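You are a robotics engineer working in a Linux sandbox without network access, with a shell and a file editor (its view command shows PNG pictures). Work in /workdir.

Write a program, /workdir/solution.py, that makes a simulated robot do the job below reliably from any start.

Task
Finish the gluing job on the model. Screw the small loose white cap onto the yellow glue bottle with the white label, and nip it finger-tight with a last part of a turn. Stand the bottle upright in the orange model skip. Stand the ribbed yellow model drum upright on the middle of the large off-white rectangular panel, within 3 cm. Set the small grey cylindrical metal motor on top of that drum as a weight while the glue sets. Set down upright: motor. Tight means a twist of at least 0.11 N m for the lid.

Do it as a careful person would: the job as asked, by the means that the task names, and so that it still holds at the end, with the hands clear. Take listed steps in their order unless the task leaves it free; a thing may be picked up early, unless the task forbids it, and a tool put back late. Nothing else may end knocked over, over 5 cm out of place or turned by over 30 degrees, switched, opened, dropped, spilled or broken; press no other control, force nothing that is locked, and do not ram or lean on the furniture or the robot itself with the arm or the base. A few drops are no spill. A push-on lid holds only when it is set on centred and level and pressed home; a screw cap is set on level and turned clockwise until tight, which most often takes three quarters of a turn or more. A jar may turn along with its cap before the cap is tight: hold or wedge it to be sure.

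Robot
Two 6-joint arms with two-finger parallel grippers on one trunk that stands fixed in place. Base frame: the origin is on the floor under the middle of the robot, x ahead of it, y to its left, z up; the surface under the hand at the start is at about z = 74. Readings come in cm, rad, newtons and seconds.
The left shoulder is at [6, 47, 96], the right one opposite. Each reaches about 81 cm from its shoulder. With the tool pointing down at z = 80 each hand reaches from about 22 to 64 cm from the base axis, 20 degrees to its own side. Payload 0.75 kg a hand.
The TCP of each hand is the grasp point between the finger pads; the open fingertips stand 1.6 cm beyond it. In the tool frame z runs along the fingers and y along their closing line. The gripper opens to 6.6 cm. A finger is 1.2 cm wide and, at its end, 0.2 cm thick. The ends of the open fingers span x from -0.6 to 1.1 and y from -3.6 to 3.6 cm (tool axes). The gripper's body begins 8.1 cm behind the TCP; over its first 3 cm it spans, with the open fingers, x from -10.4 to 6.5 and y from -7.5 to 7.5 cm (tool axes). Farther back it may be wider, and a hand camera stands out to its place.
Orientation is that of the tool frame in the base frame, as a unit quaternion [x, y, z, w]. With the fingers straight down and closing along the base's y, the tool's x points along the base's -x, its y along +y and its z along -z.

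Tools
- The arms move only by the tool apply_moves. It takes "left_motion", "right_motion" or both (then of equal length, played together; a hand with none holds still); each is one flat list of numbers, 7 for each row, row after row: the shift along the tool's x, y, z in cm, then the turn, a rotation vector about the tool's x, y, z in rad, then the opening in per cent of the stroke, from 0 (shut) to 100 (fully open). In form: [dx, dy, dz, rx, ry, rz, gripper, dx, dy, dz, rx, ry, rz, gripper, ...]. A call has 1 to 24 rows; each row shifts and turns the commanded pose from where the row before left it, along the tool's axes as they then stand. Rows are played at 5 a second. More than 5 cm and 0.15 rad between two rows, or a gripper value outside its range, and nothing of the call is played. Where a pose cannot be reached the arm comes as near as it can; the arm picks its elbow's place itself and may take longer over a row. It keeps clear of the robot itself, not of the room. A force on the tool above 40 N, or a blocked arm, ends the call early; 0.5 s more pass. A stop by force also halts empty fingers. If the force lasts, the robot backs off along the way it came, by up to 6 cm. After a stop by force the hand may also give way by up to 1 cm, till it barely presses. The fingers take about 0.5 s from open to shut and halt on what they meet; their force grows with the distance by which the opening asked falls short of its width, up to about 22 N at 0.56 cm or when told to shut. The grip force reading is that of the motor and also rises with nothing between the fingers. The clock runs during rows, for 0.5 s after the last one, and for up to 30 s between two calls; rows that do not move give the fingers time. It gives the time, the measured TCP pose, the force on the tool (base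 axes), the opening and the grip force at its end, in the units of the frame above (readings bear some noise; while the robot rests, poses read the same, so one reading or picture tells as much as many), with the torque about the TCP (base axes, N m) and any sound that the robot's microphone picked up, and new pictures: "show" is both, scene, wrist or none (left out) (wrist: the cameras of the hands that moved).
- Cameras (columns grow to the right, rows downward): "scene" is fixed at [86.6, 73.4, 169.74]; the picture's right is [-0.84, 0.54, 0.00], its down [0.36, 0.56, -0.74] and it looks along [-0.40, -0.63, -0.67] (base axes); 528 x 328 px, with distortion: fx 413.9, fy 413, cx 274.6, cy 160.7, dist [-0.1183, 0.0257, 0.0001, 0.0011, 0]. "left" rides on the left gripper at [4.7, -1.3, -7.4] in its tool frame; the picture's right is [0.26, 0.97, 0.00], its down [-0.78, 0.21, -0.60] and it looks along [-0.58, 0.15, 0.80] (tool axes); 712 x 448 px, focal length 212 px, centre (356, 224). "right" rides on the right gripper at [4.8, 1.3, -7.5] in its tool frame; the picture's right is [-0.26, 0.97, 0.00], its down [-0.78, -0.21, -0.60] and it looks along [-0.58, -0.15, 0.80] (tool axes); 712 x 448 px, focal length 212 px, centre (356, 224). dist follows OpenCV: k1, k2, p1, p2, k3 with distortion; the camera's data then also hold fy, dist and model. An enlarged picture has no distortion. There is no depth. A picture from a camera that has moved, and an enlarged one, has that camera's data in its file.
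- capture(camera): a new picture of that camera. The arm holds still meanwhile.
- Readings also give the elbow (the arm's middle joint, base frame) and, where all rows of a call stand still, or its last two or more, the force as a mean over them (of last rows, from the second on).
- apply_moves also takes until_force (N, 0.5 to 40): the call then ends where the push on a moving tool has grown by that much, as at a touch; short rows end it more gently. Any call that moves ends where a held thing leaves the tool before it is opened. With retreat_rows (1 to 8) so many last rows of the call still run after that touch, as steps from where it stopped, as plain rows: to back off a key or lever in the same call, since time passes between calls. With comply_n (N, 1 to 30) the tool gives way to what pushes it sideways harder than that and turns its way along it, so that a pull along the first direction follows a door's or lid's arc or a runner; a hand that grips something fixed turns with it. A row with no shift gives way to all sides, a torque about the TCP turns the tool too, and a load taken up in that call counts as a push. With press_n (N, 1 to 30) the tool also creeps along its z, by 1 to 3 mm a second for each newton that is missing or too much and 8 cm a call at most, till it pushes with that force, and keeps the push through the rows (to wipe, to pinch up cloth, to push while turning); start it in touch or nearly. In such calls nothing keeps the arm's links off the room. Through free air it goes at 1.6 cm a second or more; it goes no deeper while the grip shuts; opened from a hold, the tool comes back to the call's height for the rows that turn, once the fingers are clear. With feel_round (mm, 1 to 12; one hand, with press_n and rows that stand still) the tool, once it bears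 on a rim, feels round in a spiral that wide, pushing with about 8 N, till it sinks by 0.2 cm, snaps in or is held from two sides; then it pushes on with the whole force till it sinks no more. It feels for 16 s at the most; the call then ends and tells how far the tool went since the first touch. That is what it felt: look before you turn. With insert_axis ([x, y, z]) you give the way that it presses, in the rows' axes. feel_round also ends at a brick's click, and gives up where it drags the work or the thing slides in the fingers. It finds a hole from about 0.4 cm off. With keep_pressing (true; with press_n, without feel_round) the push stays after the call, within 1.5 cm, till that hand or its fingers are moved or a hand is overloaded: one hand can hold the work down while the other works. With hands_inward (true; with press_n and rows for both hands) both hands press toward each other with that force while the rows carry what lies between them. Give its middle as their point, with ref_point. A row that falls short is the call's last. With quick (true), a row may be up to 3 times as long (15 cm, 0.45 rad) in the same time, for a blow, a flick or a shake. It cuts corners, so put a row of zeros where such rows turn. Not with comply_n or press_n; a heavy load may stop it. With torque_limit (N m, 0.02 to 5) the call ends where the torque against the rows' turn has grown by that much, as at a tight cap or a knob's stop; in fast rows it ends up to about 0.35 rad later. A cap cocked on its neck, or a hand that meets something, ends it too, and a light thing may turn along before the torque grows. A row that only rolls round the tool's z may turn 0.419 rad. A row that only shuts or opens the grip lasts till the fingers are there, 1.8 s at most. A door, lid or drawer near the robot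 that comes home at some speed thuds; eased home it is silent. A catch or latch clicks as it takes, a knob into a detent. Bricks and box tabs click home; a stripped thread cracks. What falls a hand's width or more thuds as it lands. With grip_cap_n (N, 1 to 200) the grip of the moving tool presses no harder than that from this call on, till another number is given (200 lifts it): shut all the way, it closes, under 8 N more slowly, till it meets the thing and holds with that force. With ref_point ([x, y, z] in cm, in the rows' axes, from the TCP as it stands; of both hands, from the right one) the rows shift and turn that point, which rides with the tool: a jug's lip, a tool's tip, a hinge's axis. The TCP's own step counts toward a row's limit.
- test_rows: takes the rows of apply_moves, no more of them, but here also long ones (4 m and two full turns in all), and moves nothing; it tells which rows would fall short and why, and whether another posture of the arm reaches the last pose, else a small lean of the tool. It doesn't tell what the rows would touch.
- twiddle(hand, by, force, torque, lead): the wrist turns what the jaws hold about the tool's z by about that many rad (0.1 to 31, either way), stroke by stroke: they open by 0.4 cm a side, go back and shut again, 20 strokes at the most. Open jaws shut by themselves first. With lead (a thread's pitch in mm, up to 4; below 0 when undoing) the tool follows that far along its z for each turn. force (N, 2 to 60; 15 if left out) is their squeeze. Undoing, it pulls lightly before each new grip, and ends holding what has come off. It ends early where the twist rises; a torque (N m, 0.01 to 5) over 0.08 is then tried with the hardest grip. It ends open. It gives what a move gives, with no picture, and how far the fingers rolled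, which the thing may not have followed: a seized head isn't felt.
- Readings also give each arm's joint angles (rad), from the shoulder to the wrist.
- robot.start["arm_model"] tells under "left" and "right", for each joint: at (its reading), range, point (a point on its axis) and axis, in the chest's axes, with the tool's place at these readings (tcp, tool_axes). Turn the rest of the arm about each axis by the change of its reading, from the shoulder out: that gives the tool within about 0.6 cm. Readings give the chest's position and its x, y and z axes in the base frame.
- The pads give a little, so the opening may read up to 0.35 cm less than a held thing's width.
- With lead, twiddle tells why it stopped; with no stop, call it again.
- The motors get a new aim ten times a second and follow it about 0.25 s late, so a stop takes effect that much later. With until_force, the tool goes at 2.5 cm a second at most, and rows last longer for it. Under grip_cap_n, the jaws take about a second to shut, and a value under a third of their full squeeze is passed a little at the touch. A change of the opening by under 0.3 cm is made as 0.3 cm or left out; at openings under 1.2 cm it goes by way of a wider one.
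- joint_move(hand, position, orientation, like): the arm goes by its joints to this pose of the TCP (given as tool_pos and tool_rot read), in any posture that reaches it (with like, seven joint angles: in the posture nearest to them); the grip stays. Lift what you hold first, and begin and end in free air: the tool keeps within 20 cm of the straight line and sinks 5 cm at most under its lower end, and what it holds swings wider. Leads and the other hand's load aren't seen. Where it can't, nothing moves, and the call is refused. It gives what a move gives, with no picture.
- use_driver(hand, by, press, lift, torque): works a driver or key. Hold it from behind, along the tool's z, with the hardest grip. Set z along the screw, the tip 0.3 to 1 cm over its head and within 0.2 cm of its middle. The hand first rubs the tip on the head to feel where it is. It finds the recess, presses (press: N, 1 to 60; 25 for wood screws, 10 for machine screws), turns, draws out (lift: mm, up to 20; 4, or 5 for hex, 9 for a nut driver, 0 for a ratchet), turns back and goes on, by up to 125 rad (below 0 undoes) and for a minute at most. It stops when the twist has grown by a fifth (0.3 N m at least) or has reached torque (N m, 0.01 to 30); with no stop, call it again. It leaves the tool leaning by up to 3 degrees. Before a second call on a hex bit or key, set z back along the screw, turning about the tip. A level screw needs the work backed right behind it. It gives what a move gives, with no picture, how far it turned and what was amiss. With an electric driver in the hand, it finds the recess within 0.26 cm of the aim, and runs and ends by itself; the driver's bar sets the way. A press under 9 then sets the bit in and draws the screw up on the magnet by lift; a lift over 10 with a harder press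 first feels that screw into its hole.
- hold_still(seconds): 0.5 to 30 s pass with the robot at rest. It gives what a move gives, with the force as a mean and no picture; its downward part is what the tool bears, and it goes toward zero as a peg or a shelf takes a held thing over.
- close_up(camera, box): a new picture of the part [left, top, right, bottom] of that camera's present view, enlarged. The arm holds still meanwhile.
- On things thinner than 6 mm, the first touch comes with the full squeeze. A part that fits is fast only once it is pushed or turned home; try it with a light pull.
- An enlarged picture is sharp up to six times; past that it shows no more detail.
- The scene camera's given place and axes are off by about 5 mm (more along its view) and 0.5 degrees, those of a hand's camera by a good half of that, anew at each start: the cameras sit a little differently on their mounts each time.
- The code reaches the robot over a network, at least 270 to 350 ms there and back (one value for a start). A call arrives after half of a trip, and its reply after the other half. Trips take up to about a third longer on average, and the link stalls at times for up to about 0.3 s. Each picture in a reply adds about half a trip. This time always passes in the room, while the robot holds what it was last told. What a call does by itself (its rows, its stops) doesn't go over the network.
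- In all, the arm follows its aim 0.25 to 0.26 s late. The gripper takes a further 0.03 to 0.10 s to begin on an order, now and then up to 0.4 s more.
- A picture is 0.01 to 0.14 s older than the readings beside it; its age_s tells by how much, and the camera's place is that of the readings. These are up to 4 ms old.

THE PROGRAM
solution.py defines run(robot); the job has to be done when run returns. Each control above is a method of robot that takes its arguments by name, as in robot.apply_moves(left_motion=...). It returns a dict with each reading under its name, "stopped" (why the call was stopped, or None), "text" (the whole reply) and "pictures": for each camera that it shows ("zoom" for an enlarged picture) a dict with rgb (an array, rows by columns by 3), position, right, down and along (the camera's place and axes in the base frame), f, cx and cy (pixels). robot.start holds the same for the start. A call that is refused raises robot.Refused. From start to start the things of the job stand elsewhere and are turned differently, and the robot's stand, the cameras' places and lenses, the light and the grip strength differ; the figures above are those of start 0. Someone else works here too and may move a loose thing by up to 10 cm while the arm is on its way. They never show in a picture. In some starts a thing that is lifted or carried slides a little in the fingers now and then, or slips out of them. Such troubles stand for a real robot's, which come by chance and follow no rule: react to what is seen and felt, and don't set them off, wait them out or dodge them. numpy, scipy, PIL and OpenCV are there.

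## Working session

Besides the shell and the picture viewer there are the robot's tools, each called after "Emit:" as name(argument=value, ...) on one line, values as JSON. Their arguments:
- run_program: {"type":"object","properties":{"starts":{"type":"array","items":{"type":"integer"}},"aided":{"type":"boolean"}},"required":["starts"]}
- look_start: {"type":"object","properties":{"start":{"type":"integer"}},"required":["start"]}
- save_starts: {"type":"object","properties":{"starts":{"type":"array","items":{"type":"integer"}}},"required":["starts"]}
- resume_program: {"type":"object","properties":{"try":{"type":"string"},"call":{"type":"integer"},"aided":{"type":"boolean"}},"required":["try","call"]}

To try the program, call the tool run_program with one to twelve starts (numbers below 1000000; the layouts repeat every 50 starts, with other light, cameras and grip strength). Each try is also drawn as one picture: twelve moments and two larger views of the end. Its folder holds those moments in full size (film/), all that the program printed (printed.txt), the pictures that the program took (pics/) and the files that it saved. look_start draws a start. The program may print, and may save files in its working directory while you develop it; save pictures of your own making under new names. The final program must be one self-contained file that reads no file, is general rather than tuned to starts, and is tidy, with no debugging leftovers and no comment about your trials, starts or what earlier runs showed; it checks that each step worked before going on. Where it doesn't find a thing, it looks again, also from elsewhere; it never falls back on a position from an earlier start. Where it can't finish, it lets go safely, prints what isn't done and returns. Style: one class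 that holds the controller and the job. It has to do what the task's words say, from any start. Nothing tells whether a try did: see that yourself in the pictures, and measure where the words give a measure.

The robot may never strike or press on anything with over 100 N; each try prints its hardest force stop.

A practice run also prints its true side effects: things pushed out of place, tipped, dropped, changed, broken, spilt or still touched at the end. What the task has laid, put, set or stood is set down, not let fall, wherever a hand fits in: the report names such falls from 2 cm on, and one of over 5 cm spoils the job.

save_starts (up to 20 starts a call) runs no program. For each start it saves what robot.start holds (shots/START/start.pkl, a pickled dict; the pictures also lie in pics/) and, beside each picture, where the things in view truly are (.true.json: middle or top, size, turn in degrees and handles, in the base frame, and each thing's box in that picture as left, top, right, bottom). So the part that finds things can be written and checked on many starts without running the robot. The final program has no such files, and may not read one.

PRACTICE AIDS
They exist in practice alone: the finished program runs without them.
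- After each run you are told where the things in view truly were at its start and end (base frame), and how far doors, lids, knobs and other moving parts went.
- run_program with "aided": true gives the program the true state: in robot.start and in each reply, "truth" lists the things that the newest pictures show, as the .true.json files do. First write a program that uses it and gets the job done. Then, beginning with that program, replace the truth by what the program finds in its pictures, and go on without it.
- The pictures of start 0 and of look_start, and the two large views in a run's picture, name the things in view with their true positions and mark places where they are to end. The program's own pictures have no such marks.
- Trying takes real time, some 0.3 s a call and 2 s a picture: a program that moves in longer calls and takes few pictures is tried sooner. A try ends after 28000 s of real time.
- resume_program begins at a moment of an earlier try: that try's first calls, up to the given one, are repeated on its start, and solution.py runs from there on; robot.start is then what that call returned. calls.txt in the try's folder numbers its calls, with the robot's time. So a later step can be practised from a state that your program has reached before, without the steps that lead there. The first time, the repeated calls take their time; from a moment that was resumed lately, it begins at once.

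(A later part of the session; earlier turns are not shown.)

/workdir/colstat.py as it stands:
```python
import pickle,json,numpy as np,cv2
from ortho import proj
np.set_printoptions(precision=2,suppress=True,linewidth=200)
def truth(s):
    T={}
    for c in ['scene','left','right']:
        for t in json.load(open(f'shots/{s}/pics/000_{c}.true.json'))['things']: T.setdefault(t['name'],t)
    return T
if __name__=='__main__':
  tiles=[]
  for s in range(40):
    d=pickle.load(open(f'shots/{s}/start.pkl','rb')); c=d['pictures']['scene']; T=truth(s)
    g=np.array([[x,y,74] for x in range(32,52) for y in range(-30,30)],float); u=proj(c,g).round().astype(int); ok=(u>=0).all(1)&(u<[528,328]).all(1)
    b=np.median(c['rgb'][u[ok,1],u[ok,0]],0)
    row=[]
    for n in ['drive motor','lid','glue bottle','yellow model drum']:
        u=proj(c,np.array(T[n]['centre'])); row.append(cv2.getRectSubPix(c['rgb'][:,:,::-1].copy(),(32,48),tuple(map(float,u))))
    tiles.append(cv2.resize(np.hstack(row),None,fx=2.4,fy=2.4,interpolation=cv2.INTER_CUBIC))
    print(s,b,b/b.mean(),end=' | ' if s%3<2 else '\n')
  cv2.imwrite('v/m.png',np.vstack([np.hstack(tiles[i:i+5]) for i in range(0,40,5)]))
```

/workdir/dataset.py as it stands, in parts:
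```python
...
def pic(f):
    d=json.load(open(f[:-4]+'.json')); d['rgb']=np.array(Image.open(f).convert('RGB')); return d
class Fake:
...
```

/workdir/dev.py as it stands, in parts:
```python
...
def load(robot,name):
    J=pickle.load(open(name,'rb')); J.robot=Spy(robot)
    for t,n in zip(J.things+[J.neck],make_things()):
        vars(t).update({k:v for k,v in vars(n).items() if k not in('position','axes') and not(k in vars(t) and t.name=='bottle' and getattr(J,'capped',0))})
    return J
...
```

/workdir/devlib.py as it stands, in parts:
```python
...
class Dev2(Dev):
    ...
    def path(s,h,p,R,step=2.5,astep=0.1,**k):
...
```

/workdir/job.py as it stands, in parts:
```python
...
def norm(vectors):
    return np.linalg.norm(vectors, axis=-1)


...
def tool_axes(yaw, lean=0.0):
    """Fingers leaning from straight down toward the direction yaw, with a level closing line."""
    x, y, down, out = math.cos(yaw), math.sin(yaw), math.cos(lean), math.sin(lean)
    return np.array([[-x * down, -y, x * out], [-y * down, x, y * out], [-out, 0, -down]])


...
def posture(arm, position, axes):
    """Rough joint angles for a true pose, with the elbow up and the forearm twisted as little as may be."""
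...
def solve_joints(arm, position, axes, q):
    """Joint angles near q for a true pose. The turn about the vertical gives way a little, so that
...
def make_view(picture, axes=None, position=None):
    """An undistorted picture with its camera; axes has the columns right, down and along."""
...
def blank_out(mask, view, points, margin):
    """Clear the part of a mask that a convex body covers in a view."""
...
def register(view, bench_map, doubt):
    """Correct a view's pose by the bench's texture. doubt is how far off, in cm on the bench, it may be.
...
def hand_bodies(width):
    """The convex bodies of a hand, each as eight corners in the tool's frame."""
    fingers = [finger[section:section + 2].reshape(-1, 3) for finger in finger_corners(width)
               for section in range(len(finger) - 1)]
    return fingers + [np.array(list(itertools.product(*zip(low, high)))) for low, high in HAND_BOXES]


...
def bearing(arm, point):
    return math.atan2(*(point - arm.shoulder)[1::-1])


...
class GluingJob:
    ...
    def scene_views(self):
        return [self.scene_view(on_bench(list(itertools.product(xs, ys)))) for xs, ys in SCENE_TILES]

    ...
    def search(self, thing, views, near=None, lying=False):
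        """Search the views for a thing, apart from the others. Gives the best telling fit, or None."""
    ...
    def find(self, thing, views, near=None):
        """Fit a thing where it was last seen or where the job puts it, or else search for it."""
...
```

Emit:
run_program(starts=[70,71,72,73,74,75,76,77,78,79], aided=true)

```text
start 70: the program ran to its end; ended at 386 s after 214 calls; force stops 1, the hardest at 40 N; side effects: none; picture: runs/048_start70/film.png
truly, at the start (base frame, cm): glue bottle middle [31.0, -14.0, 78.9], turned -82.0 degrees; model skip middle [53.0, -24.5, 76.3], turned 0.0 degrees; yellow model drum middle [42.3, -17.2, 77.1], turned -128.0 degrees; spare floor panel middle [28.3, 12.4, 74.4], turned 11.0 degrees; drive motor middle [30.9, -5.6, 76.8], turned -28.0 degrees; lid middle [44.0, -3.0, 74.8], turned -90.0 degrees; paint brush middle [61.4, 4.1, 74.5], turned 5.0 degrees; stray screw middle [49.1, -43.1, 74.2], turned 20.0 degrees; paint stirrer middle [64.1, 8.4, 74.4], turned -10.0 degrees; yellow duster middle [62.3, -9.4, 74.0], its own corners [[52.3, 1.0, 74.1], [51.7, -18.8, 74.1], [71.6, -19.4, 74.2], [72.2, 0.3, 74.1]], 100% lying open; model timber middle [58.5, -38.8, 74.7], turned -85.0 degrees; model timber middle [61.0, -32.5, 74.7], turned -104.0 degrees; spare wheel middle [52.0, -49.5, 75.1], turned -90.0 degrees
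truly, at the end (base frame, cm): glue bottle middle [52.8, -24.5, 79.3], turned -108.0 degrees; model skip middle [53.0, -24.5, 76.3], turned 0.0 degrees; yellow model drum middle [28.6, 12.4, 77.9], turned -97.0 degrees; spare floor panel middle [28.3, 12.4, 74.4], turned 11.0 degrees; drive motor middle [28.5, 12.6, 83.9], turned -20.0 degrees; stray screw middle [46.4, 29.3, 74.2], turned -111.0 degrees; lid middle [52.8, -24.5, 83.7], turned -120.0 degrees; loading ramp middle [52.0, 42.7, 74.6], turned -90.0 degrees; spare wheel middle [52.0, -49.5, 75.1], turned -90.0 degrees; near cab door middle [22.5, -79.5, 89.9], turned to 0.0 degrees (shut 0.0, open 80.0); model timber middle [58.5, -38.8, 74.7], turned -85.0 degrees; green battery middle [53.0, -60.0, 75.0], turned -86.0 degrees; model timber middle [60.0, -41.0, 74.7], turned -86.0 degrees; far cab door middle [39.9, -79.5, 89.9], turned to 0.0 degrees (shut 0.0, open 80.0)
truly, parts that move: near cab door turns from 0 (shut) to 80 (open) degrees: 0 at the start, 0 to 0 on the way, 0 at the end; far cab door turns from 0 (shut) to 80 (open) degrees: 0 at the start, 0 to 0 on the way, 0 at the end
bottle r l0 c0.0 [ 30. -15.]>[30.  0.] | set_cap_on@79 | tighten@109 cap-269 bottle-1 T0.49 | bottle r l0 c0.0 [30.  0.]>[ 52. -26.] | drum r l20 c1.2 [ 42. -18.]>[27. 11.] | motor l l10 c0.5 [30. -7.]>[28. 11.] | take_stock@214
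open: []

start 71: the program ran to its end; ended at 499 s after 292 calls; force stops 0; side effects: none; picture: runs/048_start71/film.png
truly, at the start (base frame, cm): glue bottle middle [38.6, 6.2, 78.9], turned -170.0 degrees; model skip middle [45.5, -16.3, 76.3], turned 99.0 degrees; yellow model drum middle [26.2, -23.5, 77.1], turned -172.0 degrees; spare floor panel middle [32.5, 20.1, 74.4], turned -11.0 degrees; drive motor middle [27.8, -9.4, 76.8], turned -41.0 degrees; lid middle [44.0, 2.0, 74.8], turned -90.0 degrees; model timber middle [61.0, -27.5, 74.7], turned -104.0 degrees; model timber middle [58.5, -33.8, 74.7], turned -85.0 degrees; cup of nuts middle [65.5, -18.5, 77.0], turned -90.0 degrees
truly, at the end (base frame, cm): glue bottle middle [45.6, -16.6, 79.3], turned 154.0 degrees; model skip middle [45.5, -16.3, 76.3], turned 99.0 degrees; yellow model drum middle [33.1, 19.6, 77.9], turned -142.0 degrees; spare floor panel middle [32.5, 20.1, 74.4], turned -11.0 degrees; drive motor middle [33.3, 19.4, 83.9], turned 13.0 degrees; stray screw middle [46.4, 34.3, 74.2], turned -111.0 degrees; lid middle [45.6, -16.6, 83.7], turned 83.0 degrees; spare wheel middle [52.0, -44.5, 75.1], turned -90.0 degrees; far cab door middle [39.9, -74.5, 89.9], turned to 0.0 degrees (shut 0.0, open 80.0); loading ramp middle [52.0, 47.7, 74.6], turned -90.0 degrees; stray screw middle [48.0, 15.5, 74.2], turned -35.0 degrees; truck front wheels middle [31.2, -76.5, 78.3], turned to -0.0 degrees (shut 0.0, open 360.0); model truck middle [31.2, -95.7, 88.5], turned -90.0 degrees; model timber middle [58.5, -33.8, 74.7], turned -85.0 degrees; model timber middle [60.0, -36.0, 74.7], turned -86.0 degrees
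truly, parts that move: far cab door turns from 0 (shut) to 80 (open) degrees: 0 at the start, 0 to 0 on the way, 0 at the end; drill switch turns from 0 (shut) to 24 (open) degrees: -0 at the start, -0 to -0 on the way, -0 at the end; truck front wheels turns from 0 (shut) to 360 (open) degrees: -0 at the start, -0 to -0 on the way, -0 at the end
bottle l l0 c0.0 [39.  7.]>[44. 14.] | cap l l10 c0.9 [44.  3.]>[50. 24.] | set_cap_on@103 | tighten@137 cap-285 bottle-3 T0.40 | bottle l l0 c0.0 [44. 14.]>[34.  2.] | bottle r l0 c0.0 [34.  2.]>[ 45. -15.] | drum r l0 c0.0 [ 26. -23.]>[30.  0.] | drum l l0 c0.0 [30.  0.]>[32. 21.] | motor l l20 c1.4 [28. -8.]>[33. 21.] | take_stock@292
open: []

start 72: the program ran to its end; ended at 724 s after 393 calls; force stops 0; side effects: none; picture: runs/048_start72/film.png
truly, at the start (base frame, cm): glue bottle middle [46.9, -5.3, 78.9], turned 14.0 degrees; model skip middle [58.0, -19.5, 76.3], turned 0.0 degrees; yellow model drum middle [30.3, -15.0, 77.1], turned -72.0 degrees; spare floor panel middle [41.0, 22.4, 74.4], turned 66.0 degrees; drive motor middle [39.7, -5.5, 76.8], turned -29.0 degrees; lid middle [49.0, 2.0, 74.8], turned -90.0 degrees; spare wheel middle [57.0, -44.5, 75.1], turned -90.0 degrees; model timber middle [63.5, -33.8, 74.7], turned -85.0 degrees; model timber middle [66.0, -27.5, 74.7], turned -104.0 degrees; model timber middle [65.0, -36.0, 74.7], turned -86.0 degrees; cup of nuts middle [70.5, -18.5, 77.0], turned -90.0 degrees; paint brush middle [66.4, 9.1, 74.5], turned 5.0 degrees
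truly, at the end (base frame, cm): glue bottle middle [58.3, -19.6, 79.3], turned -4.0 degrees; model skip middle [58.0, -19.5, 76.3], turned 0.0 degrees; yellow model drum middle [38.5, 31.4, 77.9], turned 26.0 degrees; spare floor panel middle [38.4, 31.3, 74.4], turned 65.0 degrees; drive motor middle [38.3, 31.3, 83.9], turned 0.0 degrees; near cab door middle [27.5, -74.5, 89.9], turned to 0.0 degrees (shut 0.0, open 80.0); stray screw middle [51.4, 34.3, 74.2], turned -111.0 degrees; far cab door middle [44.9, -74.5, 89.9], turned to 0.0 degrees (shut 0.0, open 80.0); spare wheel middle [57.0, -44.5, 75.1], turned -90.0 degrees; stray screw middle [53.2, -25.7, 74.2], turned -106.0 degrees; loading ramp middle [57.0, 47.7, 74.6], turned -90.0 degrees; lid middle [58.3, -19.6, 83.7], turned 158.0 degrees; truck front wheels middle [36.2, -76.5, 78.3], turned to -0.0 degrees (shut 0.0, open 360.0); model truck middle [36.2, -95.7, 88.5], turned -90.0 degrees
truly, parts that move: far cab door turns from 0 (shut) to 80 (open) degrees: 0 at the start, 0 to 0 on the way, 0 at the end; truck front wheels turns from 0 (shut) to 360 (open) degrees: -0 at the start, -0 to -0 on the way, -0 at the end; near cab door turns from 0 (shut) to 80 (open) degrees: 0 at the start, 0 to 0 on the way, 0 at the end
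bottle r l28 c1.5 [47. -5.]>[34. 12.] | cap l l20 c1.1 [49.  3.]>[48. 12.] | !! carry @94: the panel has been moved | take_stock@139 | set_cap_on@178 | tighten@207 cap-267 bottle-1 T0.41 | bottle r l28 c1.5 [34. 12.]>[ 58. -19.] | drum l l28 c2.6 [ 30. -14.]>[39. 32.] | motor l l20 c1.1 [40. -5.]>[39. 33.] | take_stock@333 | !! make_room @333: there is no room to move the bottle | take_stock@353 | !! make_room @353: there is no room to move the bottle | take_stock@373 | !! make_room @373: there is no room to move the bottle | take_stock@393 | !! make_room @393: there is no room to move the bottle
open: ['stand the bottle up again', 'stand the bottle on the skip']

start 73: the program ran to its end; ended at 482 s after 266 calls; force stops 0; side effects: none; picture: runs/048_start73/film.png
truly, at the start (base frame, cm): glue bottle middle [40.7, 3.4, 78.9], turned 85.0 degrees; model skip middle [63.0, -14.5, 76.3], turned 0.0 degrees; yellow model drum middle [44.0, -23.2, 77.1], turned -37.0 degrees; spare floor panel middle [45.6, 25.3, 74.4], turned 88.0 degrees; drive motor middle [32.4, 4.0, 76.8], turned -179.0 degrees; lid middle [54.0, 7.0, 74.8], turned -90.0 degrees; model timber middle [68.5, -28.8, 74.7], turned -85.0 degrees; spare wheel middle [62.0, -39.5, 75.1], turned -90.0 degrees; model timber middle [71.0, -22.5, 74.7], turned -104.0 degrees; model timber middle [70.0, -31.0, 74.7], turned -86.0 degrees; cup of nuts middle [75.5, -13.5, 77.0], turned -90.0 degrees
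truly, at the end (base frame, cm): glue bottle middle [63.8, -14.0, 79.3], turned 59.0 degrees; model skip middle [63.0, -14.5, 76.3], turned 0.0 degrees; yellow model drum middle [45.7, 25.1, 77.9], turned 16.0 degrees; spare floor panel middle [45.6, 25.3, 74.4], turned 88.0 degrees; drive motor middle [45.6, 25.2, 83.9], turned -149.0 degrees; near cab door middle [32.5, -69.5, 89.9], turned to 0.0 degrees (shut 0.0, open 80.0); far cab door middle [49.9, -69.5, 89.9], turned to 0.0 degrees (shut 0.0, open 80.0); stray screw middle [56.4, 39.3, 74.2], turned -111.0 degrees; truck front wheels middle [41.2, -71.5, 78.3], turned to -0.0 degrees (shut 0.0, open 360.0); model truck middle [41.2, -90.7, 88.5], turned -90.0 degrees; stray screw middle [59.1, -33.1, 74.2], turned 20.0 degrees
truly, parts that move: far cab door turns from 0 (shut) to 80 (open) degrees: 0 at the start, 0 to 0 on the way, 0 at the end; truck front wheels turns from 0 (shut) to 360 (open) degrees: -0 at the start, -0 to -0 on the way, -0 at the end; near cab door turns from 0 (shut) to 80 (open) degrees: 0 at the start, 0 to 0 on the way, 0 at the end
cap l l20 c1.3 [54.  7.]>[36. 14.] | set_cap_on@89 | tighten@130 cap-353 bottle0 T0.35 | bottle r l28 c1.5 [40.  4.]>[ 63. -14.] | drum r l0 c0.0 [ 44. -23.]>[36. -2.] | drum l l10 c0.5 [36. -2.]>[46. 26.] | motor l l0 c0.0 [32.  5.]>[46. 26.] | take_stock@266
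open: []

start 74: the program ran to its end; ended at 560 s after 296 calls; force stops 0; side effects: none; picture: runs/048_start74/film.png
truly, at the start (base frame, cm): glue bottle middle [30.6, -12.8, 78.9], turned 72.0 degrees; model skip middle [46.5, -17.0, 76.3], turned -100.0 degrees; yellow model drum middle [32.8, -27.0, 77.1], turned 55.0 degrees; spare floor panel middle [37.6, 24.5, 74.4], turned -162.0 degrees; drive motor middle [24.2, -8.1, 76.8], turned -166.0 degrees; lid middle [44.0, 2.0, 74.8], turned -90.0 degrees; spare wheel middle [52.0, -44.5, 75.1], turned -90.0 degrees; model timber middle [58.5, -33.8, 74.7], turned -85.0 degrees; model timber middle [60.0, -36.0, 74.7], turned -86.0 degrees; model timber middle [61.0, -27.5, 74.7], turned -104.0 degrees; green battery middle [53.0, -55.0, 75.0], turned -86.0 degrees; model pallet middle [62.5, -45.5, 74.5], turned -99.0 degrees; cup of nuts middle [65.5, -18.5, 77.0], turned -90.0 degrees
truly, at the end (base frame, cm): glue bottle middle [46.6, -17.1, 79.3], turned 43.0 degrees; model skip middle [46.5, -17.0, 76.3], turned -100.0 degrees; yellow model drum middle [37.6, 24.4, 77.9], turned 105.0 degrees; spare floor panel middle [37.6, 24.5, 74.4], turned -162.0 degrees; drive motor middle [37.8, 24.4, 83.9], turned -40.0 degrees; stray screw middle [46.4, 34.3, 74.2], turned -111.0 degrees; near cab door middle [22.5, -74.5, 89.9], turned to 0.0 degrees (shut 0.0, open 80.0); lid middle [46.6, -17.1, 83.7], turned 169.0 degrees; spare wheel middle [52.0, -44.5, 75.1], turned -90.0 degrees; loading ramp middle [52.0, 47.7, 74.6], turned -90.0 degrees; far cab door middle [39.9, -74.5, 89.9], turned to 0.0 degrees (shut 0.0, open 80.0); green battery middle [53.0, -55.0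, 75.0], turned -86.0 degrees; truck front wheels middle [31.2, -76.5, 78.3], turned to -0.0 degrees (shut 0.0, open 360.0); stray screw middle [48.0, 15.5, 74.2], turned -35.0 degrees; model timber middle [58.5, -33.8, 74.7], turned -85.0 degrees; model truck middle [31.2, -95.7, 88.5], turned -90.0 degrees
truly, parts that move: near cab door turns from 0 (shut) to 80 (open) degrees: 0 at the start, 0 to 0 on the way, 0 at the end; far cab door turns from 0 (shut) to 80 (open) degrees: 0 at the start, 0 to 0 on the way, 0 at the end; truck front wheels turns from 0 (shut) to 360 (open) degrees: -0 at the start, -0 to -0 on the way, -0 at the end
bottle r l0 c0.0 [ 31. -13.]>[34. -8.] | cap r l20 c1.2 [44.  2.]>[ 30. -16.] | set_cap_on@101 | tighten@142 cap-338 bottle-9 T0.36 | bottle r l0 c0.0 [34. -8.]>[ 46. -17.] | drum r l0 c0.0 [ 33. -27.]>[34.  0.] | !! pick_up @178: the drum is not where it was | take_stock@200 | drum r l0 c0.0 [ 25. -32.]>[32.  0.] | drum l l0 c0.0 [32.  0.]>[38. 24.] | motor l l0 c1.3 [24. -8.]>[38. 24.] | take_stock@296
open: []

start 75: the program ran to its end; ended at 501 s after 291 calls; force stops 0; side effects: none; picture: runs/048_start75/film.png
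truly, at the start (base frame, cm): glue bottle middle [47.5, -4.1, 78.9], turned 136.0 degrees; model skip middle [63.0, -19.5, 76.3], turned 0.0 degrees; yellow model drum middle [39.7, -9.8, 77.1], turned 130.0 degrees; spare floor panel middle [46.3, 17.9, 74.4], turned -53.0 degrees; drive motor middle [35.5, -0.5, 76.8], turned -56.0 degrees; lid middle [54.0, 2.0, 74.8], turned -90.0 degrees
truly, at the end (base frame, cm): glue bottle middle [62.7, -19.4, 79.3], turned 113.0 degrees; model skip middle [63.0, -19.5, 76.3], turned 0.0 degrees; yellow model drum middle [46.3, 17.8, 77.9], turned 153.0 degrees; spare floor panel middle [46.3, 17.9, 74.4], turned -53.0 degrees; drive motor middle [46.4, 17.9, 83.9], turned -33.0 degrees; near cab door middle [32.5, -74.5, 89.9], turned to 0.0 degrees (shut 0.0, open 80.0); stray screw middle [59.1, -38.1, 74.2], turned 20.0 degrees; far cab door middle [49.9, -74.5, 89.9], turned to 0.0 degrees (shut 0.0, open 80.0)
truly, parts that move: near cab door turns from 0 (shut) to 80 (open) degrees: 0 at the start, 0 to 0 on the way, 0 at the end; far cab door turns from 0 (shut) to 80 (open) degrees: 0 at the start, 0 to 0 on the way, 0 at the end
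drum r l0 c0.0 [39. -9.]>[ 38. -24.] | bottle r l10 c0.5 [47. -4.]>[ 40. -16.] | cap r l35 c2.9 [53.  2.]>[ 50. -22.] | set_cap_on@126 | tighten@163 cap-338 bottle-1 T0.54 | bottle r l20 c1.1 [ 40. -16.]>[ 62. -19.] | drum r l20 c1.1 [ 38. -24.]>[40.  6.] | drum l l0 c0.0 [40.  6.]>[46. 18.] | motor l l0 c0.1 [35. -0.]>[46. 18.] | take_stock@291
open: []

start 76: the program ran to its end; ended at 462 s after 273 calls; force stops 0; side effects: none; picture: runs/048_start76/film.png
truly, at the start (base frame, cm): glue bottle middle [45.8, -9.2, 78.9], turned 0.0 degrees; model skip middle [63.0, -24.5, 76.3], turned 0.0 degrees; yellow model drum middle [39.1, -30.6, 77.1], turned -164.0 degrees; spare floor panel middle [50.0, 15.6, 74.4], turned 75.0 degrees; drive motor middle [37.4, 4.8, 76.8], turned -140.0 degrees; lid middle [54.0, -3.0, 74.8], turned -90.0 degrees
truly, at the end (base frame, cm): glue bottle middle [63.3, -24.4, 79.3], turned -22.0 degrees; model skip middle [63.0, -24.5, 76.3], turned 0.0 degrees; yellow model drum middle [50.2, 15.4, 77.9], turned -112.0 degrees; spare floor panel middle [50.0, 15.6, 74.4], turned 75.0 degrees; drive motor middle [50.2, 15.2, 83.9], turned -122.0 degrees; near cab door middle [32.5, -79.5, 89.9], turned to 0.0 degrees (shut 0.0, open 80.0); stray screw middle [56.4, 29.3, 74.2], turned -111.0 degrees; stray screw middle [58.2, -30.7, 74.2], turned -106.0 degrees; lid middle [63.3, -24.4, 83.7], turned -154.0 degrees
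truly, parts that move: near cab door turns from 0 (shut) to 80 (open) degrees: 0 at the start, 0 to 0 on the way, 0 at the end
bottle r l0 c0.0 [45. -9.]>[ 38. -12.] | cap r l28 c1.8 [53. -3.]>[ 48. -18.] | set_cap_on@103 | tighten@141 cap-336 bottle-2 T0.34 | bottle r l20 c1.1 [ 38. -12.]>[ 62. -24.] | drum r l0 c0.0 [ 38. -31.]>[36. -4.] | drum l l10 c0.5 [36. -4.]>[50. 16.] | motor l l0 c0.0 [37.  5.]>[50. 16.] | take_stock@273
open: []

start 77: the program ran to its end; ended at 525 s after 307 calls; force stops 0; side effects: none; picture: runs/048_start77/film.png
truly, at the start (base frame, cm): glue bottle middle [49.6, -7.3, 78.9], turned -58.0 degrees; model skip middle [63.0, -19.5, 76.3], turned 0.0 degrees; yellow model drum middle [52.1, -17.0, 77.1], turned 143.0 degrees; spare floor panel middle [45.5, 12.8, 74.4], turned 168.0 degrees; drive motor middle [42.5, -10.3, 76.8], turned 16.0 degrees; lid middle [54.0, 2.0, 74.8], turned -90.0 degrees; spare wheel middle [62.0, -44.5, 75.1], turned -90.0 degrees
truly, at the end (base frame, cm): glue bottle middle [63.2, -19.5, 79.3], turned -79.0 degrees; model skip middle [63.0, -19.5, 76.3], turned 0.0 degrees; yellow model drum middle [45.8, 12.5, 77.9], turned 174.0 degrees; spare floor panel middle [45.5, 12.8, 74.4], turned 168.0 degrees; drive motor middle [46.0, 12.6, 83.9], turned 33.0 degrees; near cab door middle [32.5, -74.5, 89.9], turned to 0.0 degrees (shut 0.0, open 80.0); stray screw middle [59.1, -38.1, 74.2], turned 20.0 degrees; far cab door middle [49.9, -74.5, 89.9], turned to 0.0 degrees (shut 0.0, open 80.0)
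truly, parts that move: near cab door turns from 0 (shut) to 80 (open) degrees: 0 at the start, 0 to 0 on the way, 0 at the end; far cab door turns from 0 (shut) to 80 (open) degrees: 0 at the start, 0 to 0 on the way, 0 at the end; drill switch turns from 0 (shut) to 24 (open) degrees: -0 at the start, -0 to -0 on the way, -0 at the end
bottle r l10 c0.6 [50. -8.]>[36.  4.] | cap l l28 c2.4 [54.  2.]>[44. 24.] | !! set_down @74: the cap has been moved | take_stock@96 | set_cap_on@130 | tighten@165 cap-285 bottle0 T0.33 | bottle r l20 c1.2 [36.  4.]>[ 63. -20.] | drum r l10 c0.5 [ 52. -17.]>[38.  2.] | drum l l0 c0.0 [38.  2.]>[46. 13.] | motor l l35 c2.1 [ 43. -11.]>[46. 13.] | take_stock@307
open: []

start 78: the program ran to its end; ended at 547 s after 299 calls; force stops 0; side effects: none; picture: runs/048_start78/film.png
truly, at the start (base frame, cm): glue bottle middle [46.9, -16.3, 78.9], turned 84.0 degrees; model skip middle [58.0, -19.5, 76.3], turned 0.0 degrees; yellow model drum middle [47.5, -22.7, 77.1], turned -81.0 degrees; spare floor panel middle [43.1, 19.4, 74.4], turned 66.0 degrees; drive motor middle [46.9, -4.1, 76.8], turned 121.0 degrees; lid middle [49.0, 2.0, 74.8], turned -90.0 degrees; paint brush middle [66.4, 9.1, 74.5], turned 5.0 degrees; yellow duster middle [67.3, -4.4, 74.0], its own corners [[57.3, 6.0, 74.1], [56.7, -13.8, 74.1], [76.6, -14.4, 74.2], [77.2, 5.3, 74.1]], 100% lying open; spare wheel middle [57.0, -44.5, 75.1], turned -90.0 degrees
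truly, at the end (base frame, cm): glue bottle middle [58.0, -19.4, 79.3], turned 45.0 degrees; model skip middle [58.1, -19.5, 76.3], turned 0.0 degrees; yellow model drum middle [43.3, 19.4, 77.9], turned -25.0 degrees; spare floor panel middle [43.1, 19.4, 74.4], turned 66.0 degrees; drive motor middle [43.3, 19.5, 83.9], turned 137.0 degrees; near cab door middle [27.5, -74.5, 89.9], turned to 0.0 degrees (shut 0.0, open 80.0); stray screw middle [51.4, 34.3, 74.2], turned -111.0 degrees; far cab door middle [44.9, -74.5, 89.9], turned to 0.0 degrees (shut 0.0, open 80.0); spare wheel middle [57.0, -44.5, 75.1], turned -90.0 degrees; stray screw middle [53.2, -25.7, 74.2], turned -106.0 degrees; loading ramp middle [57.0, 47.7, 74.6], turned -90.0 degrees; lid middle [58.0, -19.4, 83.7], turned -103.0 degrees; truck front wheels middle [36.2, -76.5, 78.3], turned to -0.0 degrees (shut 0.0, open 360.0); green battery middle [58.0, -55.0, 75.0], turned -86.0 degrees; model truck middle [36.2, -95.7, 88.5], turned -90.0 degrees
truly, parts that move: near cab door turns from 0 (shut) to 80 (open) degrees: 0 at the start, 0 to 0 on the way, 0 at the end; far cab door turns from 0 (shut) to 80 (open) degrees: 0 at the start, 0 to 0 on the way, 0 at the end; truck front wheels turns from 0 (shut) to 360 (open) degrees: -0 at the start, -0 to -0 on the way, -0 at the end
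bottle r l0 c0.2 [ 47. -16.]>[40. -4.] | cap l l28 c1.9 [49.  2.]>[ 32. -12.] | set_cap_on@104 | tighten@142 cap-287 bottle0 T0.38 | bottle r l10 c0.5 [40. -4.]>[ 58. -20.] | drum r l0 c0.0 [ 48. -23.]>[34.  0.] | drum l l0 c0.0 [34.  0.]>[43. 20.] | !! pick_up @205: the drum has been moved | take_stock@227 | drum l l0 c0.0 [29. -1.]>[43. 20.] | motor l l28 c1.6 [47. -4.]>[43. 20.] | take_stock@299
open: []

start 79: the program ran to its end; ended at 464 s after 254 calls; force stops 0; side effects: none; picture: runs/048_start79/film.png
truly, at the start (base frame, cm): glue bottle middle [45.3, -10.8, 78.9], turned -131.0 degrees; model skip middle [58.0, -19.5, 76.3], turned 0.0 degrees; yellow model drum middle [31.3, -13.0, 77.1], turned 116.0 degrees; spare floor panel middle [36.0, 15.5, 74.4], turned 32.0 degrees; drive motor middle [37.3, -2.7, 76.8], turned -173.0 degrees; lid middle [49.0, 2.0, 74.8], turned -90.0 degrees; stray screw middle [54.1, -38.1, 74.2], turned 20.0 degrees; spare wheel middle [57.0, -44.5, 75.1], turned -90.0 degrees; model timber middle [63.5, -33.8, 74.7], turned -85.0 degrees; model timber middle [66.0, -27.5, 74.7], turned -104.0 degrees; model timber middle [65.0, -36.0, 74.7], turned -86.0 degrees; paint brush middle [66.4, 9.1, 74.5], turned 5.0 degrees; cup of nuts middle [70.5, -18.5, 77.0], turned -90.0 degrees; yellow duster middle [67.3, -4.4, 74.0], its own corners [[57.3, 6.0, 74.1], [56.7, -13.8, 74.1], [76.6, -14.4, 74.2], [77.2, 5.3, 74.1]], 100% lying open; paint stirrer middle [69.1, 13.4, 74.4], turned -10.0 degrees; model pallet middle [67.5, -45.5, 74.5], turned -99.0 degrees
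truly, at the end (base frame, cm): glue bottle middle [57.8, -19.3, 79.3], turned -150.0 degrees; model skip middle [58.0, -19.5, 76.3], turned 0.0 degrees; yellow model drum middle [36.3, 15.5, 77.9], turned 138.0 degrees; spare floor panel middle [36.0, 15.5, 74.4], turned 31.0 degrees; drive motor middle [36.4, 15.5, 83.9], turned -161.0 degrees; near cab door middle [27.5, -74.5, 89.9], turned to 0.0 degrees (shut 0.0, open 80.0); far cab door middle [44.9, -74.5, 89.9], turned to 0.0 degrees (shut 0.0, open 80.0); spare wheel middle [57.0, -44.5, 75.1], turned -90.0 degrees; stray screw middle [53.2, -25.7, 74.2], turned -106.0 degrees; loading ramp middle [57.0, 47.7, 74.6], turned -90.0 degrees; lid middle [57.8, -19.3, 83.7], turned -122.0 degrees; truck front wheels middle [36.2, -76.5, 78.3], turned to -0.0 degrees (shut 0.0, open 360.0); green battery middle [58.0, -55.0, 75.0], turned -86.0 degrees
truly, parts that move: near cab door turns from 0 (shut) to 80 (open) degrees: 0 at the start, 0 to 0 on the way, 0 at the end; far cab door turns from 0 (shut) to 80 (open) degrees: 0 at the start, 0 to 0 on the way, 0 at the end; truck front wheels turns from 0 (shut) to 360 (open) degrees: -0 at the start, -0 to -0 on the way, -0 at the end
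bottle r l0 c0.2 [ 45. -11.]>[30.  0.] | cap r l28 c1.8 [48.  2.]>[46. -8.] | set_cap_on@103 | tighten@141 cap-285 bottle0 T0.35 | bottle r l10 c0.8 [30. -0.]>[ 57. -19.] | drum l l20 c1.8 [ 31. -13.]>[35. 16.] | motor l l10 c0.5 [37. -3.]>[36. 16.] | take_stock@254
open: []
```

```bash
cd /workdir && grep -n -B8 -A6 'STOP' runs/048_start70/log.txt | cut -c1-240 | head -60; echo; grep -n -B12 -A3 '!! set_down' runs/048_start77/log.txt | cut -c1-240; echo;  tail -n 60 runs/048_start72/log.txt | cut -c1-200 | head -30; ls runs/048_start72 runs/048_start72/pics | tail -60 | tr '\n' ' '
```

```text
49-    load cap [ 0.17 -0.01  1.86] d [ 0.01  0.   -0.02] tilt [0.25 0.08] z 88.44 true [88.3, 90.0] 2 score 0.99 w 2.06 all [0.99, 0.99]
50-    seen bottle [30.45  0.23 74.  ] d [0.18 0.06] true [31.1, 1.4, 78.9]
51-== set_cap_on  call 76 t 147.0
52-      truth 77 lid [31.0, 1.4, 89.2] > [31.0, 1.5, 85.0] tilt 3
53-  look 17 call 78 right [30.43  0.17 86.12] shift [-0.01  0.01 -0.05] 0.0deg
54-    load cap [ 0.16 -0.01  1.87] d [-0.01  0.    0.01] tilt [-0.01 -0.15] z 84.25 true [84.1, 85.9] 3 score 0.94 w 2.06 all [0.92, 0.94]
55-    seen bottle [30.43  0.25 74.  ] d [-0.03  0.02] true [31.1, 1.4, 78.9]
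56-      truth 79 lid [31.0, 1.4, 85.0] > [31.2, 1.7, 83.7] tilt 1
57:      call 79 apply_moves STOP stopped in row 3 (right hand): the force on the tool passed its limit at 40 N (the readings are from after the stop); the commanded pose is now the measured one []
58-== tighten  call 79 t 163.2
59-    roll 1.20  T 0.05 [-68.   0.] q6 2.87 grip 33.4 tip [-0.04  0.    8.96]
60-    roll 1.20  T 0.07 [-135.   -1.] q6 2.86 grip 33.2 tip [-0.09  0.    8.89]
61-    roll 1.20  T 0.01 [-203.   -1.] q6 2.86 grip 33.0 tip [-0.04 -0.01  9.03]
62:      call 102 apply_moves STOP stopped in row 12 (right hand): the torque grew by the amount asked; the commanded pose is now the measured one []
63-    roll 1.20 stop T -0.21 [-267.   -1.] q6 2.79 grip 33.1 tip [-0.06  0.02  9.12]
64-    roll 0.04  T 0.21 [-268.   -1.] q6 1.68 grip 32.9 tip [-0.05  0.07  9.26]
65-    roll 0.04  T 0.5 [-269.   -1.] q6 1.70 grip 33.3 tip [-0.07  0.07  9.26]
66-saved J121.pkl at call 121
67-== deliver bottle call 121 t 239.0
68-== transfer bottle   skip call 121 t 239.0

42-      truth 63 lid [56.2, 13.1, 76.9] > [55.4, 22.3, 76.4] tilt 0
43-  look 12 call 64 left [55.66 22.32 77.66] shift [ 0.    0.08 -0.06] 0.3deg
44-    load cap [1.03 0.03 1.72] d [0. 0. 0.] tilt [-0.34 -0.56] z 75.65 true [75.6, 77.2] 0 score 0.96 w 2.06 all [0.96, 0.96]
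45-      truth 65 lid [55.4, 22.3, 76.4] > [43.8, 23.9, 76.9] tilt 0
46-  look 13 call 66 left [43.88 23.85 78.18] shift [-0.16  0.01  0.01] 0.4deg
47-    load cap [1.03 0.03 1.72] d [0. 0. 0.] tilt [ 0.09 -0.43] z 76.18 true [76.1, 77.7] 0 score 0.49 w 2.06 all [0.59, 0.59, 0.6, 0.49]
48-== set_down   call 66 t 131.5
49-      truth 67 lid [43.8, 23.9, 76.9] > [43.5, 24.0, 74.9] tilt 1
50-  look 14 call 68 left [43.6  24.02 76.14] shift [ 0.05  0.   -0.02] 0.2deg
51-    load cap [1.03 0.03 1.72] d [0. 0. 0.] tilt [0.15 0.78] z 74.14 true [74.1, 75.7] 1 score 0.00 w 2.06 all [0.36, 0.36, 0.39, 0.0]
52-  look 15 call 74 left [44.08 23.98 80.3 ] shift [0.07 0.04 0.09] 0.2deg
53-    seen cap [39.6  18.11 74.8 ] d [-4.5  -5.89] true [44.0, 23.9, 74.8]
54:!! set_down @74: the cap has been moved
55-Traceback (most recent call last):
56-  File "/workdir/dev.py", line 100, in g
57-    try: r=f(self,*a,**k)

== take_stock  call 333 t 598.4
  look 76 call 335 left [ 26.66   9.07 101.17] shift [-0.11  0.    0.03] 0.0deg
  look 77 call 337 left [ 35.99  24.19 102.14] shift [-0.01  0.15 -0.01] 0.1deg
  look 78 call 339 left [ 44.13  10.9  101.72] shift [ 0.07 -0.14  0.01] 0.0deg
  look 79 call 342 right [ 27.16  -9.28 100.96] shift [-0.16 -0.06 -0.02] 0.1deg
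  look 80 call 344 right [ 35.83 -23.95 102.19] shift [ 0.07 -0.11  0.01] 0.1deg
  look 81 call 346 right [ 44.07 -10.98 101.42] shift [0.06 0.15 0.05] 0.1deg
saved J353.pkl at call 353
== stand_up bottle call 353 t 641.1
== make_room bottle   call 353 t 641.1
!! make_room @353: there is no room to move the bottle
Traceback (most recent call last):
  File "/workdir/dev.py", line 100, in g
    try: r=f(self,*a,**k)
           ~^^^^^^^^^^^^^
  File "/workdir/job.py", line 1302, in make_room
    raise Setback(f"there is no room to move the {thing.name}")
job.Setback: there is no room to move the bottle
Setback: there is no room to move the bottle
saved J353.pkl at call 353
== take_stock  call 353 t 641.1
  look 82 call 355 left [ 26.86   9.14 101.12] shift [-0.12 -0.01  0.01] 0.1deg
  look 83 call 357 left [ 36.    24.04 102.01] shift [ 0.02  0.12 -0.05] 0.2deg
  look 84 call 359 left [ 44.07  10.8  101.68] shift [ 0.11 -0.11  0.03] 0.0deg
  look 85 call 362 right [ 26.85  -9.31 100.93] shift [-0.14 -0.04 -0.04] 0.1deg
  look 86 call 364 right [ 35.99 -23.89 102.16] shift [ 0.07 -0.16 -0.06] 0.1deg
  look 87 call 366 right [ 44.21 -10.94 101.48] shift [0.09 0.23 0.02] 0.0deg
saved J373.pkl at call 373
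== stand_up bottle call 373 t 680.6
== make_room bottle   call 373 t 680.6
390_zoom.json 390_zoom.png 391_zoom.json 391_zoom.png 392_zoom.json 392_zoom.png 393_zoom.json 393_zoom.png 394_zoom.json 394_zoom.png 395_zoom.json 395_zoom.png 398_left.json 398_left.png 400_left.json 400_left.png 402_left.json 402_left.png 405_right.json 405_right.png 407_right.json 407_right.png 409_right.json 409_right.png 411_zoom.json 411_zoom.png 412_zoom.json 412_zoom.png 413_zoom.json 413_zoom.png 414_zoom.json 414_zoom.png 415_zoom.json 415_zoom.png 416_zoom.json 416_zoom.png 419_left.json 419_left.png 421_left.json 421_left.png 423_left.json 423_left.png 426_right.json 426_right.png 428_right.json 428_right.png 430_right.json 430_right.png 432_zoom.json 432_zoom.png 433_zoom.json 433_zoom.png 434_zoom.json 434_zoom.png 435_zoom.json 435_zoom.png 436_zoom.json 436_zoom.png 437_zoom.json 437_zoom.png 
```

View /workdir/runs/048_start72/film.png

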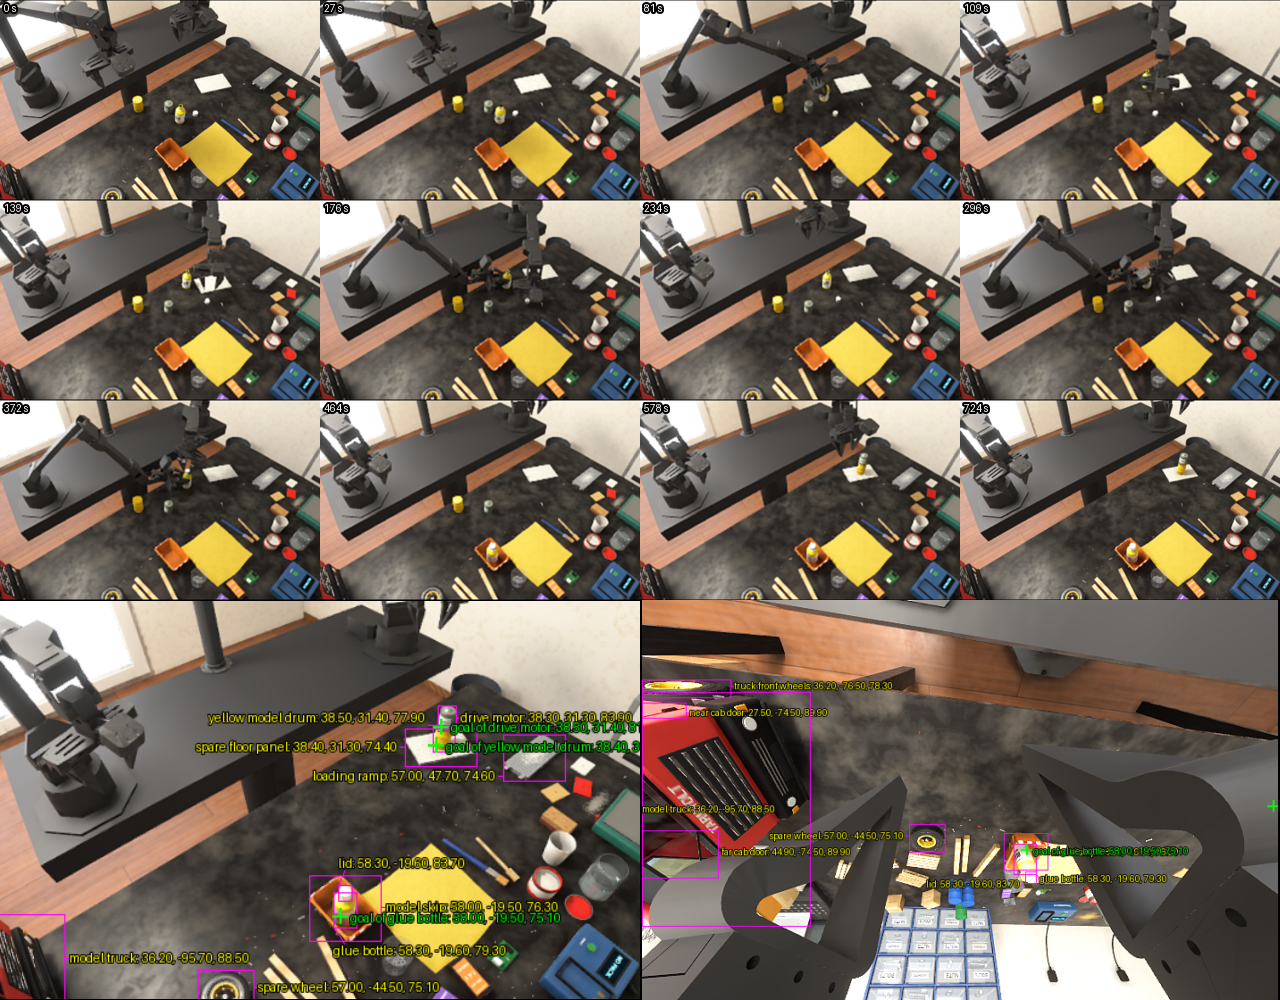

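```bash
cd /workdir && cat offl.py | head -60; cat dataset.py | head -40; ls runs/048_start72/*.pkl runs/048_start77/*.pkl; cat runs/048_start72/pics/390_zoom.json | head -c 600
```

```text
from dev import *
import colstat
def world(s):
    class R: start=pickle.load(open('shots/%d/start.pkl'%s,'rb'))
    J=GluingJob(R); T=colstat.truth(s)
    for t in J.things:
        x=T[NAMES[t.name]]; t.position=on_bench(x['centre']); t.axes=turn([0,0,np.radians(x['yaw'])*(not t.round)])
    g=on_bench(np.dstack(np.mgrid[32:56:2,-30:42:2]).reshape(-1,2))
    J.spots=g; 
    h=height_maps([b for t in J.things for b in bodies_of(t)])[0]
    J.spots=g[(ndimage.distance_transform_edt(h<=BENCH_Z)*MAP_CELL>3.5)[cells_of(g)]]
    return J
def d(m): return '-' if m is None else '%s lean%d c%.1f'%(m.take.arm.name[0],np.degrees(m.take.lean),m.cost)
"""rebuild the first survey's views of a run: data/<start>.pkl = (J, views, truth)"""
from dev import *
import glob,json,os,re,colstat
from PIL import Image
def pic(f):
    d=json.load(open(f[:-4]+'.json')); d['rgb']=np.array(Image.open(f).convert('RGB')); return d
class Fake:
    def __init__(s,files): s.files=list(files)
    def close_up(s,**k): return {'pictures':{'zoom':pic(s.files.pop(0))}}
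def build(run):
    f=sorted(glob.glob(run+'/J*.pkl'))
    if not f: return
    J=pickle.load(open(f[0],'rb')); ps=[p for p in sorted(glob.glob(run+'/pics/*.png')) if '/000_' not in p]
    J.robot=Fake([p for p in ps if 'zoom' in p][:6]); views=J.scene_views(); J.robot=None
    for p in [p for p in ps if 'zoom' not in p][:6]:
        arm=J.left if 'left' in p else J.right; d=pic(p); v=make_view(d)
        def mask(v):
            axes=v.axes@arm.camera_axes.T; position=v.position-axes@arm.camera; v.clear[:]=1
            for body in hand_bodies(STROKE)[:-len(HAND_BOXES)]: blank_out(v.clear,v,position+body@axes.T,v.f*0.012)
        mask(v)
        if register(v,J.bench_map,4.0) is not None: views.append(v)
    for v in views: v.bench=None
    return J,views
def get(s):
    J,views=pickle.load(open('data/%s.pkl'%s,'rb')); new=make_things()
    *J.things,J.neck=new; J.panel,J.skip,J.drum,J.bottle,J.motor,J.cap=J.things
    return J,views,colstat.truth(int(s)%50)
if __name__=='__main__':
    os.makedirs('data',exist_ok=True)
    for run in sorted(glob.glob('runs/0[2-9]*_start*')+glob.glob('runs/[1-9]*_start*'))[::-1]:
        s=run.split('start')[1]
        if int(run[5:8])>=23 and not os.path.exists('data/%s.pkl'%s) and os.path.exists(run+'/J022.pkl'):
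            r=build(run); pickle.dump(r,open('data/%s.pkl'%s,'wb')); print(s,len(r[1]),end='; ',flush=True)
runs/048_start72/J022.pkl
runs/048_start72/J042.pkl
runs/048_start72/J066.pkl
runs/048_start72/J094.pkl
runs/048_start72/J139.pkl
runs/048_start72/J220.pkl
runs/048_start72/J246.pkl
runs/048_start72/J280.pkl
runs/048_start72/J311.pkl
runs/048_start72/J333.pkl
runs/048_start72/J353.pkl
runs/048_start72/J373.pkl
runs/048_start72/J393.pkl
runs/048_start72/last094.pkl
runs/048_start72/last333.pkl
runs/048_start72/last353.pkl
runs/048_start72/last373.pkl
runs/048_start72/last393.pkl
runs/048_start77/J022.pkl
runs/048_start77/J044.pkl
runs/048_start77/J074.pkl
runs/048_start77/J096.pkl
runs/048_start77/J178.pkl
runs/048_start77/J206.pkl
runs/048_start77/J233.pkl
runs/048_start77/J256.pkl
runs/048_start77/J285.pkl
runs/048_start77/last074.pkl
{"position": [83.72, -43.61, 148.34], "right": [0.6533, 0.7571, 0.0], "down": [0.5647, -0.4872, -0.6662], "along": [-0.5043, 0.4352, -0.7458], "f": 944.4, "cx": 467.4, "cy": 18.7, "age_s": 0.128}
```

```bash
cd /workdir && cat > stock.py <<'E'
"""rebuild the views of the last take_stock of a run"""
from dataset import *
def handview(J,p):
    arm=J.left if 'left' in p else J.right; v=make_view(pic(p))
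    for i in range(2):
        axes=v.axes@arm.camera_axes.T; position=v.position-axes@arm.camera; v.clear[:]=1
        for body in hand_bodies(STROKE)[:-len(HAND_BOXES)]: blank_out(v.clear,v,position+body@axes.T,v.f*0.012)
        if i==0: register(v,J.bench_map,4.0)
    return v
def last_stock(run):
    log=open(run+'/log.txt').read()
    n=[int(x) for x in re.findall(r'== take_stock +call (\d+)',log)]
    if not n: return
    n=n[-1] if 'start72' not in run else 311
    J=pickle.load(open(run+'/J%03d.pkl'%n,'rb'))
    ps=sorted(glob.glob(run+'/pics/*.png'))
    if 'start72' in run: ps=[p for p in ps if int(os.path.basename(p)[:3])<374]
    ps=ps[-12:]
    for arm in J.arms:
        p=PARK*[1,arm.side,1]; a=tool_axes(bearing(arm,p)); arm.q=solve_joints(arm,p,a,posture(arm,p,a)); J.reading[arm.name+'_elbow']=[-5,51*arm.side,124]
    views=[handview(J,p) for p in ps if 'zoom' not in p]
    J.robot=Fake([p for p in ps if 'zoom' in p]); views+=J.scene_views(); J.robot=None
    return J,views
if __name__=='__main__':
    for run in sorted(glob.glob(sys.argv[1]))[int(sys.argv[2])::int(sys.argv[3])]:
        try: J,views=last_stock(run)
        except Exception as e: print(run,'err',repr(e)); continue
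        out=[]
        for t in J.things:
            f=J.find(t,views); s='%s %s'%(t.name[0],'%.2f'%f.score if f else '-')
            if f and norm(f.position-t.position)>1: s+='(moved %s)'%f.position
            if t.height>2*t.half[0]:
                l=J.search(t,views,lying=True); s+=' L%.2f@%s'%(l.score,(l.position+l.axes@t.middle)[:2].round()) if l else ''
            out.append(s)
        print(run[5:],len(views),' | '.join(out),flush=True)
E
(python3 stock.py 'runs/04[078]_*' 0 2 > a.txt & python3 stock.py 'runs/04[078]_*' 1 2 > b.txt; wait; cat a.txt b.txt | sort)
```

```text
040_start37 12 p 0.99 | s 0.85 | d 0.96 | b 0.67 | m 0.68
040_start50 12 p 0.99 | s 0.85 | d 0.93 | b 0.78 | m 0.75
040_start54 12 p 1.00 | s 0.86 | d 0.85 | b 0.70 | m 0.78
040_start55 12 p 1.00 | s 0.76 | d 0.89 | b 0.60 | m 0.65
040_start56 12 p 0.84 | s 0.82 | d 0.94 | b 0.66 | m 0.64
040_start57 12 p 1.00 | s 0.86 | d 0.93 | b 0.60 | m 0.83
040_start58 12 p 0.98 | s 0.82 | d 0.93 | b 0.71 | m 0.83
040_start59 12 p 0.99 | s 0.87 | d 0.95 | b 0.65 | m 0.85
047_start60 12 p 0.97 | s 0.80 | d 0.81 | b 0.64 | m 0.82
047_start61 12 p 0.98 | s 0.82 | d 0.87 | b 0.68 | m 0.84
047_start62 12 p 0.98 | s 0.90 | d 0.86 | b 0.63 | m 0.81
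047_start63 12 p 0.84 | s 0.87 | d 0.87 | b 0.58 | m 0.70
047_start64 12 p 0.98 | s 0.79 | d 0.87 | b 0.62 | m 0.73
047_start65 12 p 0.99 | s 0.87 | d 0.85 | b 0.68 | m 0.70
047_start66 12 p 0.99 | s 0.76 | d 0.85 | b 0.60 | m 0.67
047_start67 12 p 0.99 | s 0.67 | d 0.82 | b 0.69 | m 0.72
047_start68 12 p 1.00 | s 0.85 | d 0.85 | b 0.66 | m 0.61 L0.63@[ 66. -43.]
047_start69 12 p 0.98 | s 0.86 | d 0.88 | b 0.77 L0.69@[ 66. -39.] | m 0.93 L0.60@[ 59. -30.]
048_start70 12 p 0.99 | s 0.75 | d 0.94 | b 0.66 | m 0.75
048_start71 12 p 0.81 | s 0.84 | d 0.95 | b 0.63 | m 0.76 L0.65@[ 62. -43.]
048_start73 12 p 1.00 | s 0.86 | d 0.89 | b 0.65 | m 0.79
048_start74 12 p 1.00 | s 0.77 | d 0.89 | b 0.65 | m 0.83
048_start75 12 p 0.97 | s 0.84 | d 0.91 | b 0.65 | m 0.75
048_start76 12 p 1.00 | s 0.77 | d 0.93 | b 0.60 | m 0.78
048_start77 12 p 0.95 | s 0.83 | d 0.95 | b 0.71 | m 0.80
048_start78 12 p 0.99 | s 0.78 | d 0.88 | b 0.68 | m 0.77
048_start79 12 p 0.99 | s 0.84 | d 0.84 | b 0.70 | m 0.86
runs/048_start72 err IndexError('pop from empty list')
```

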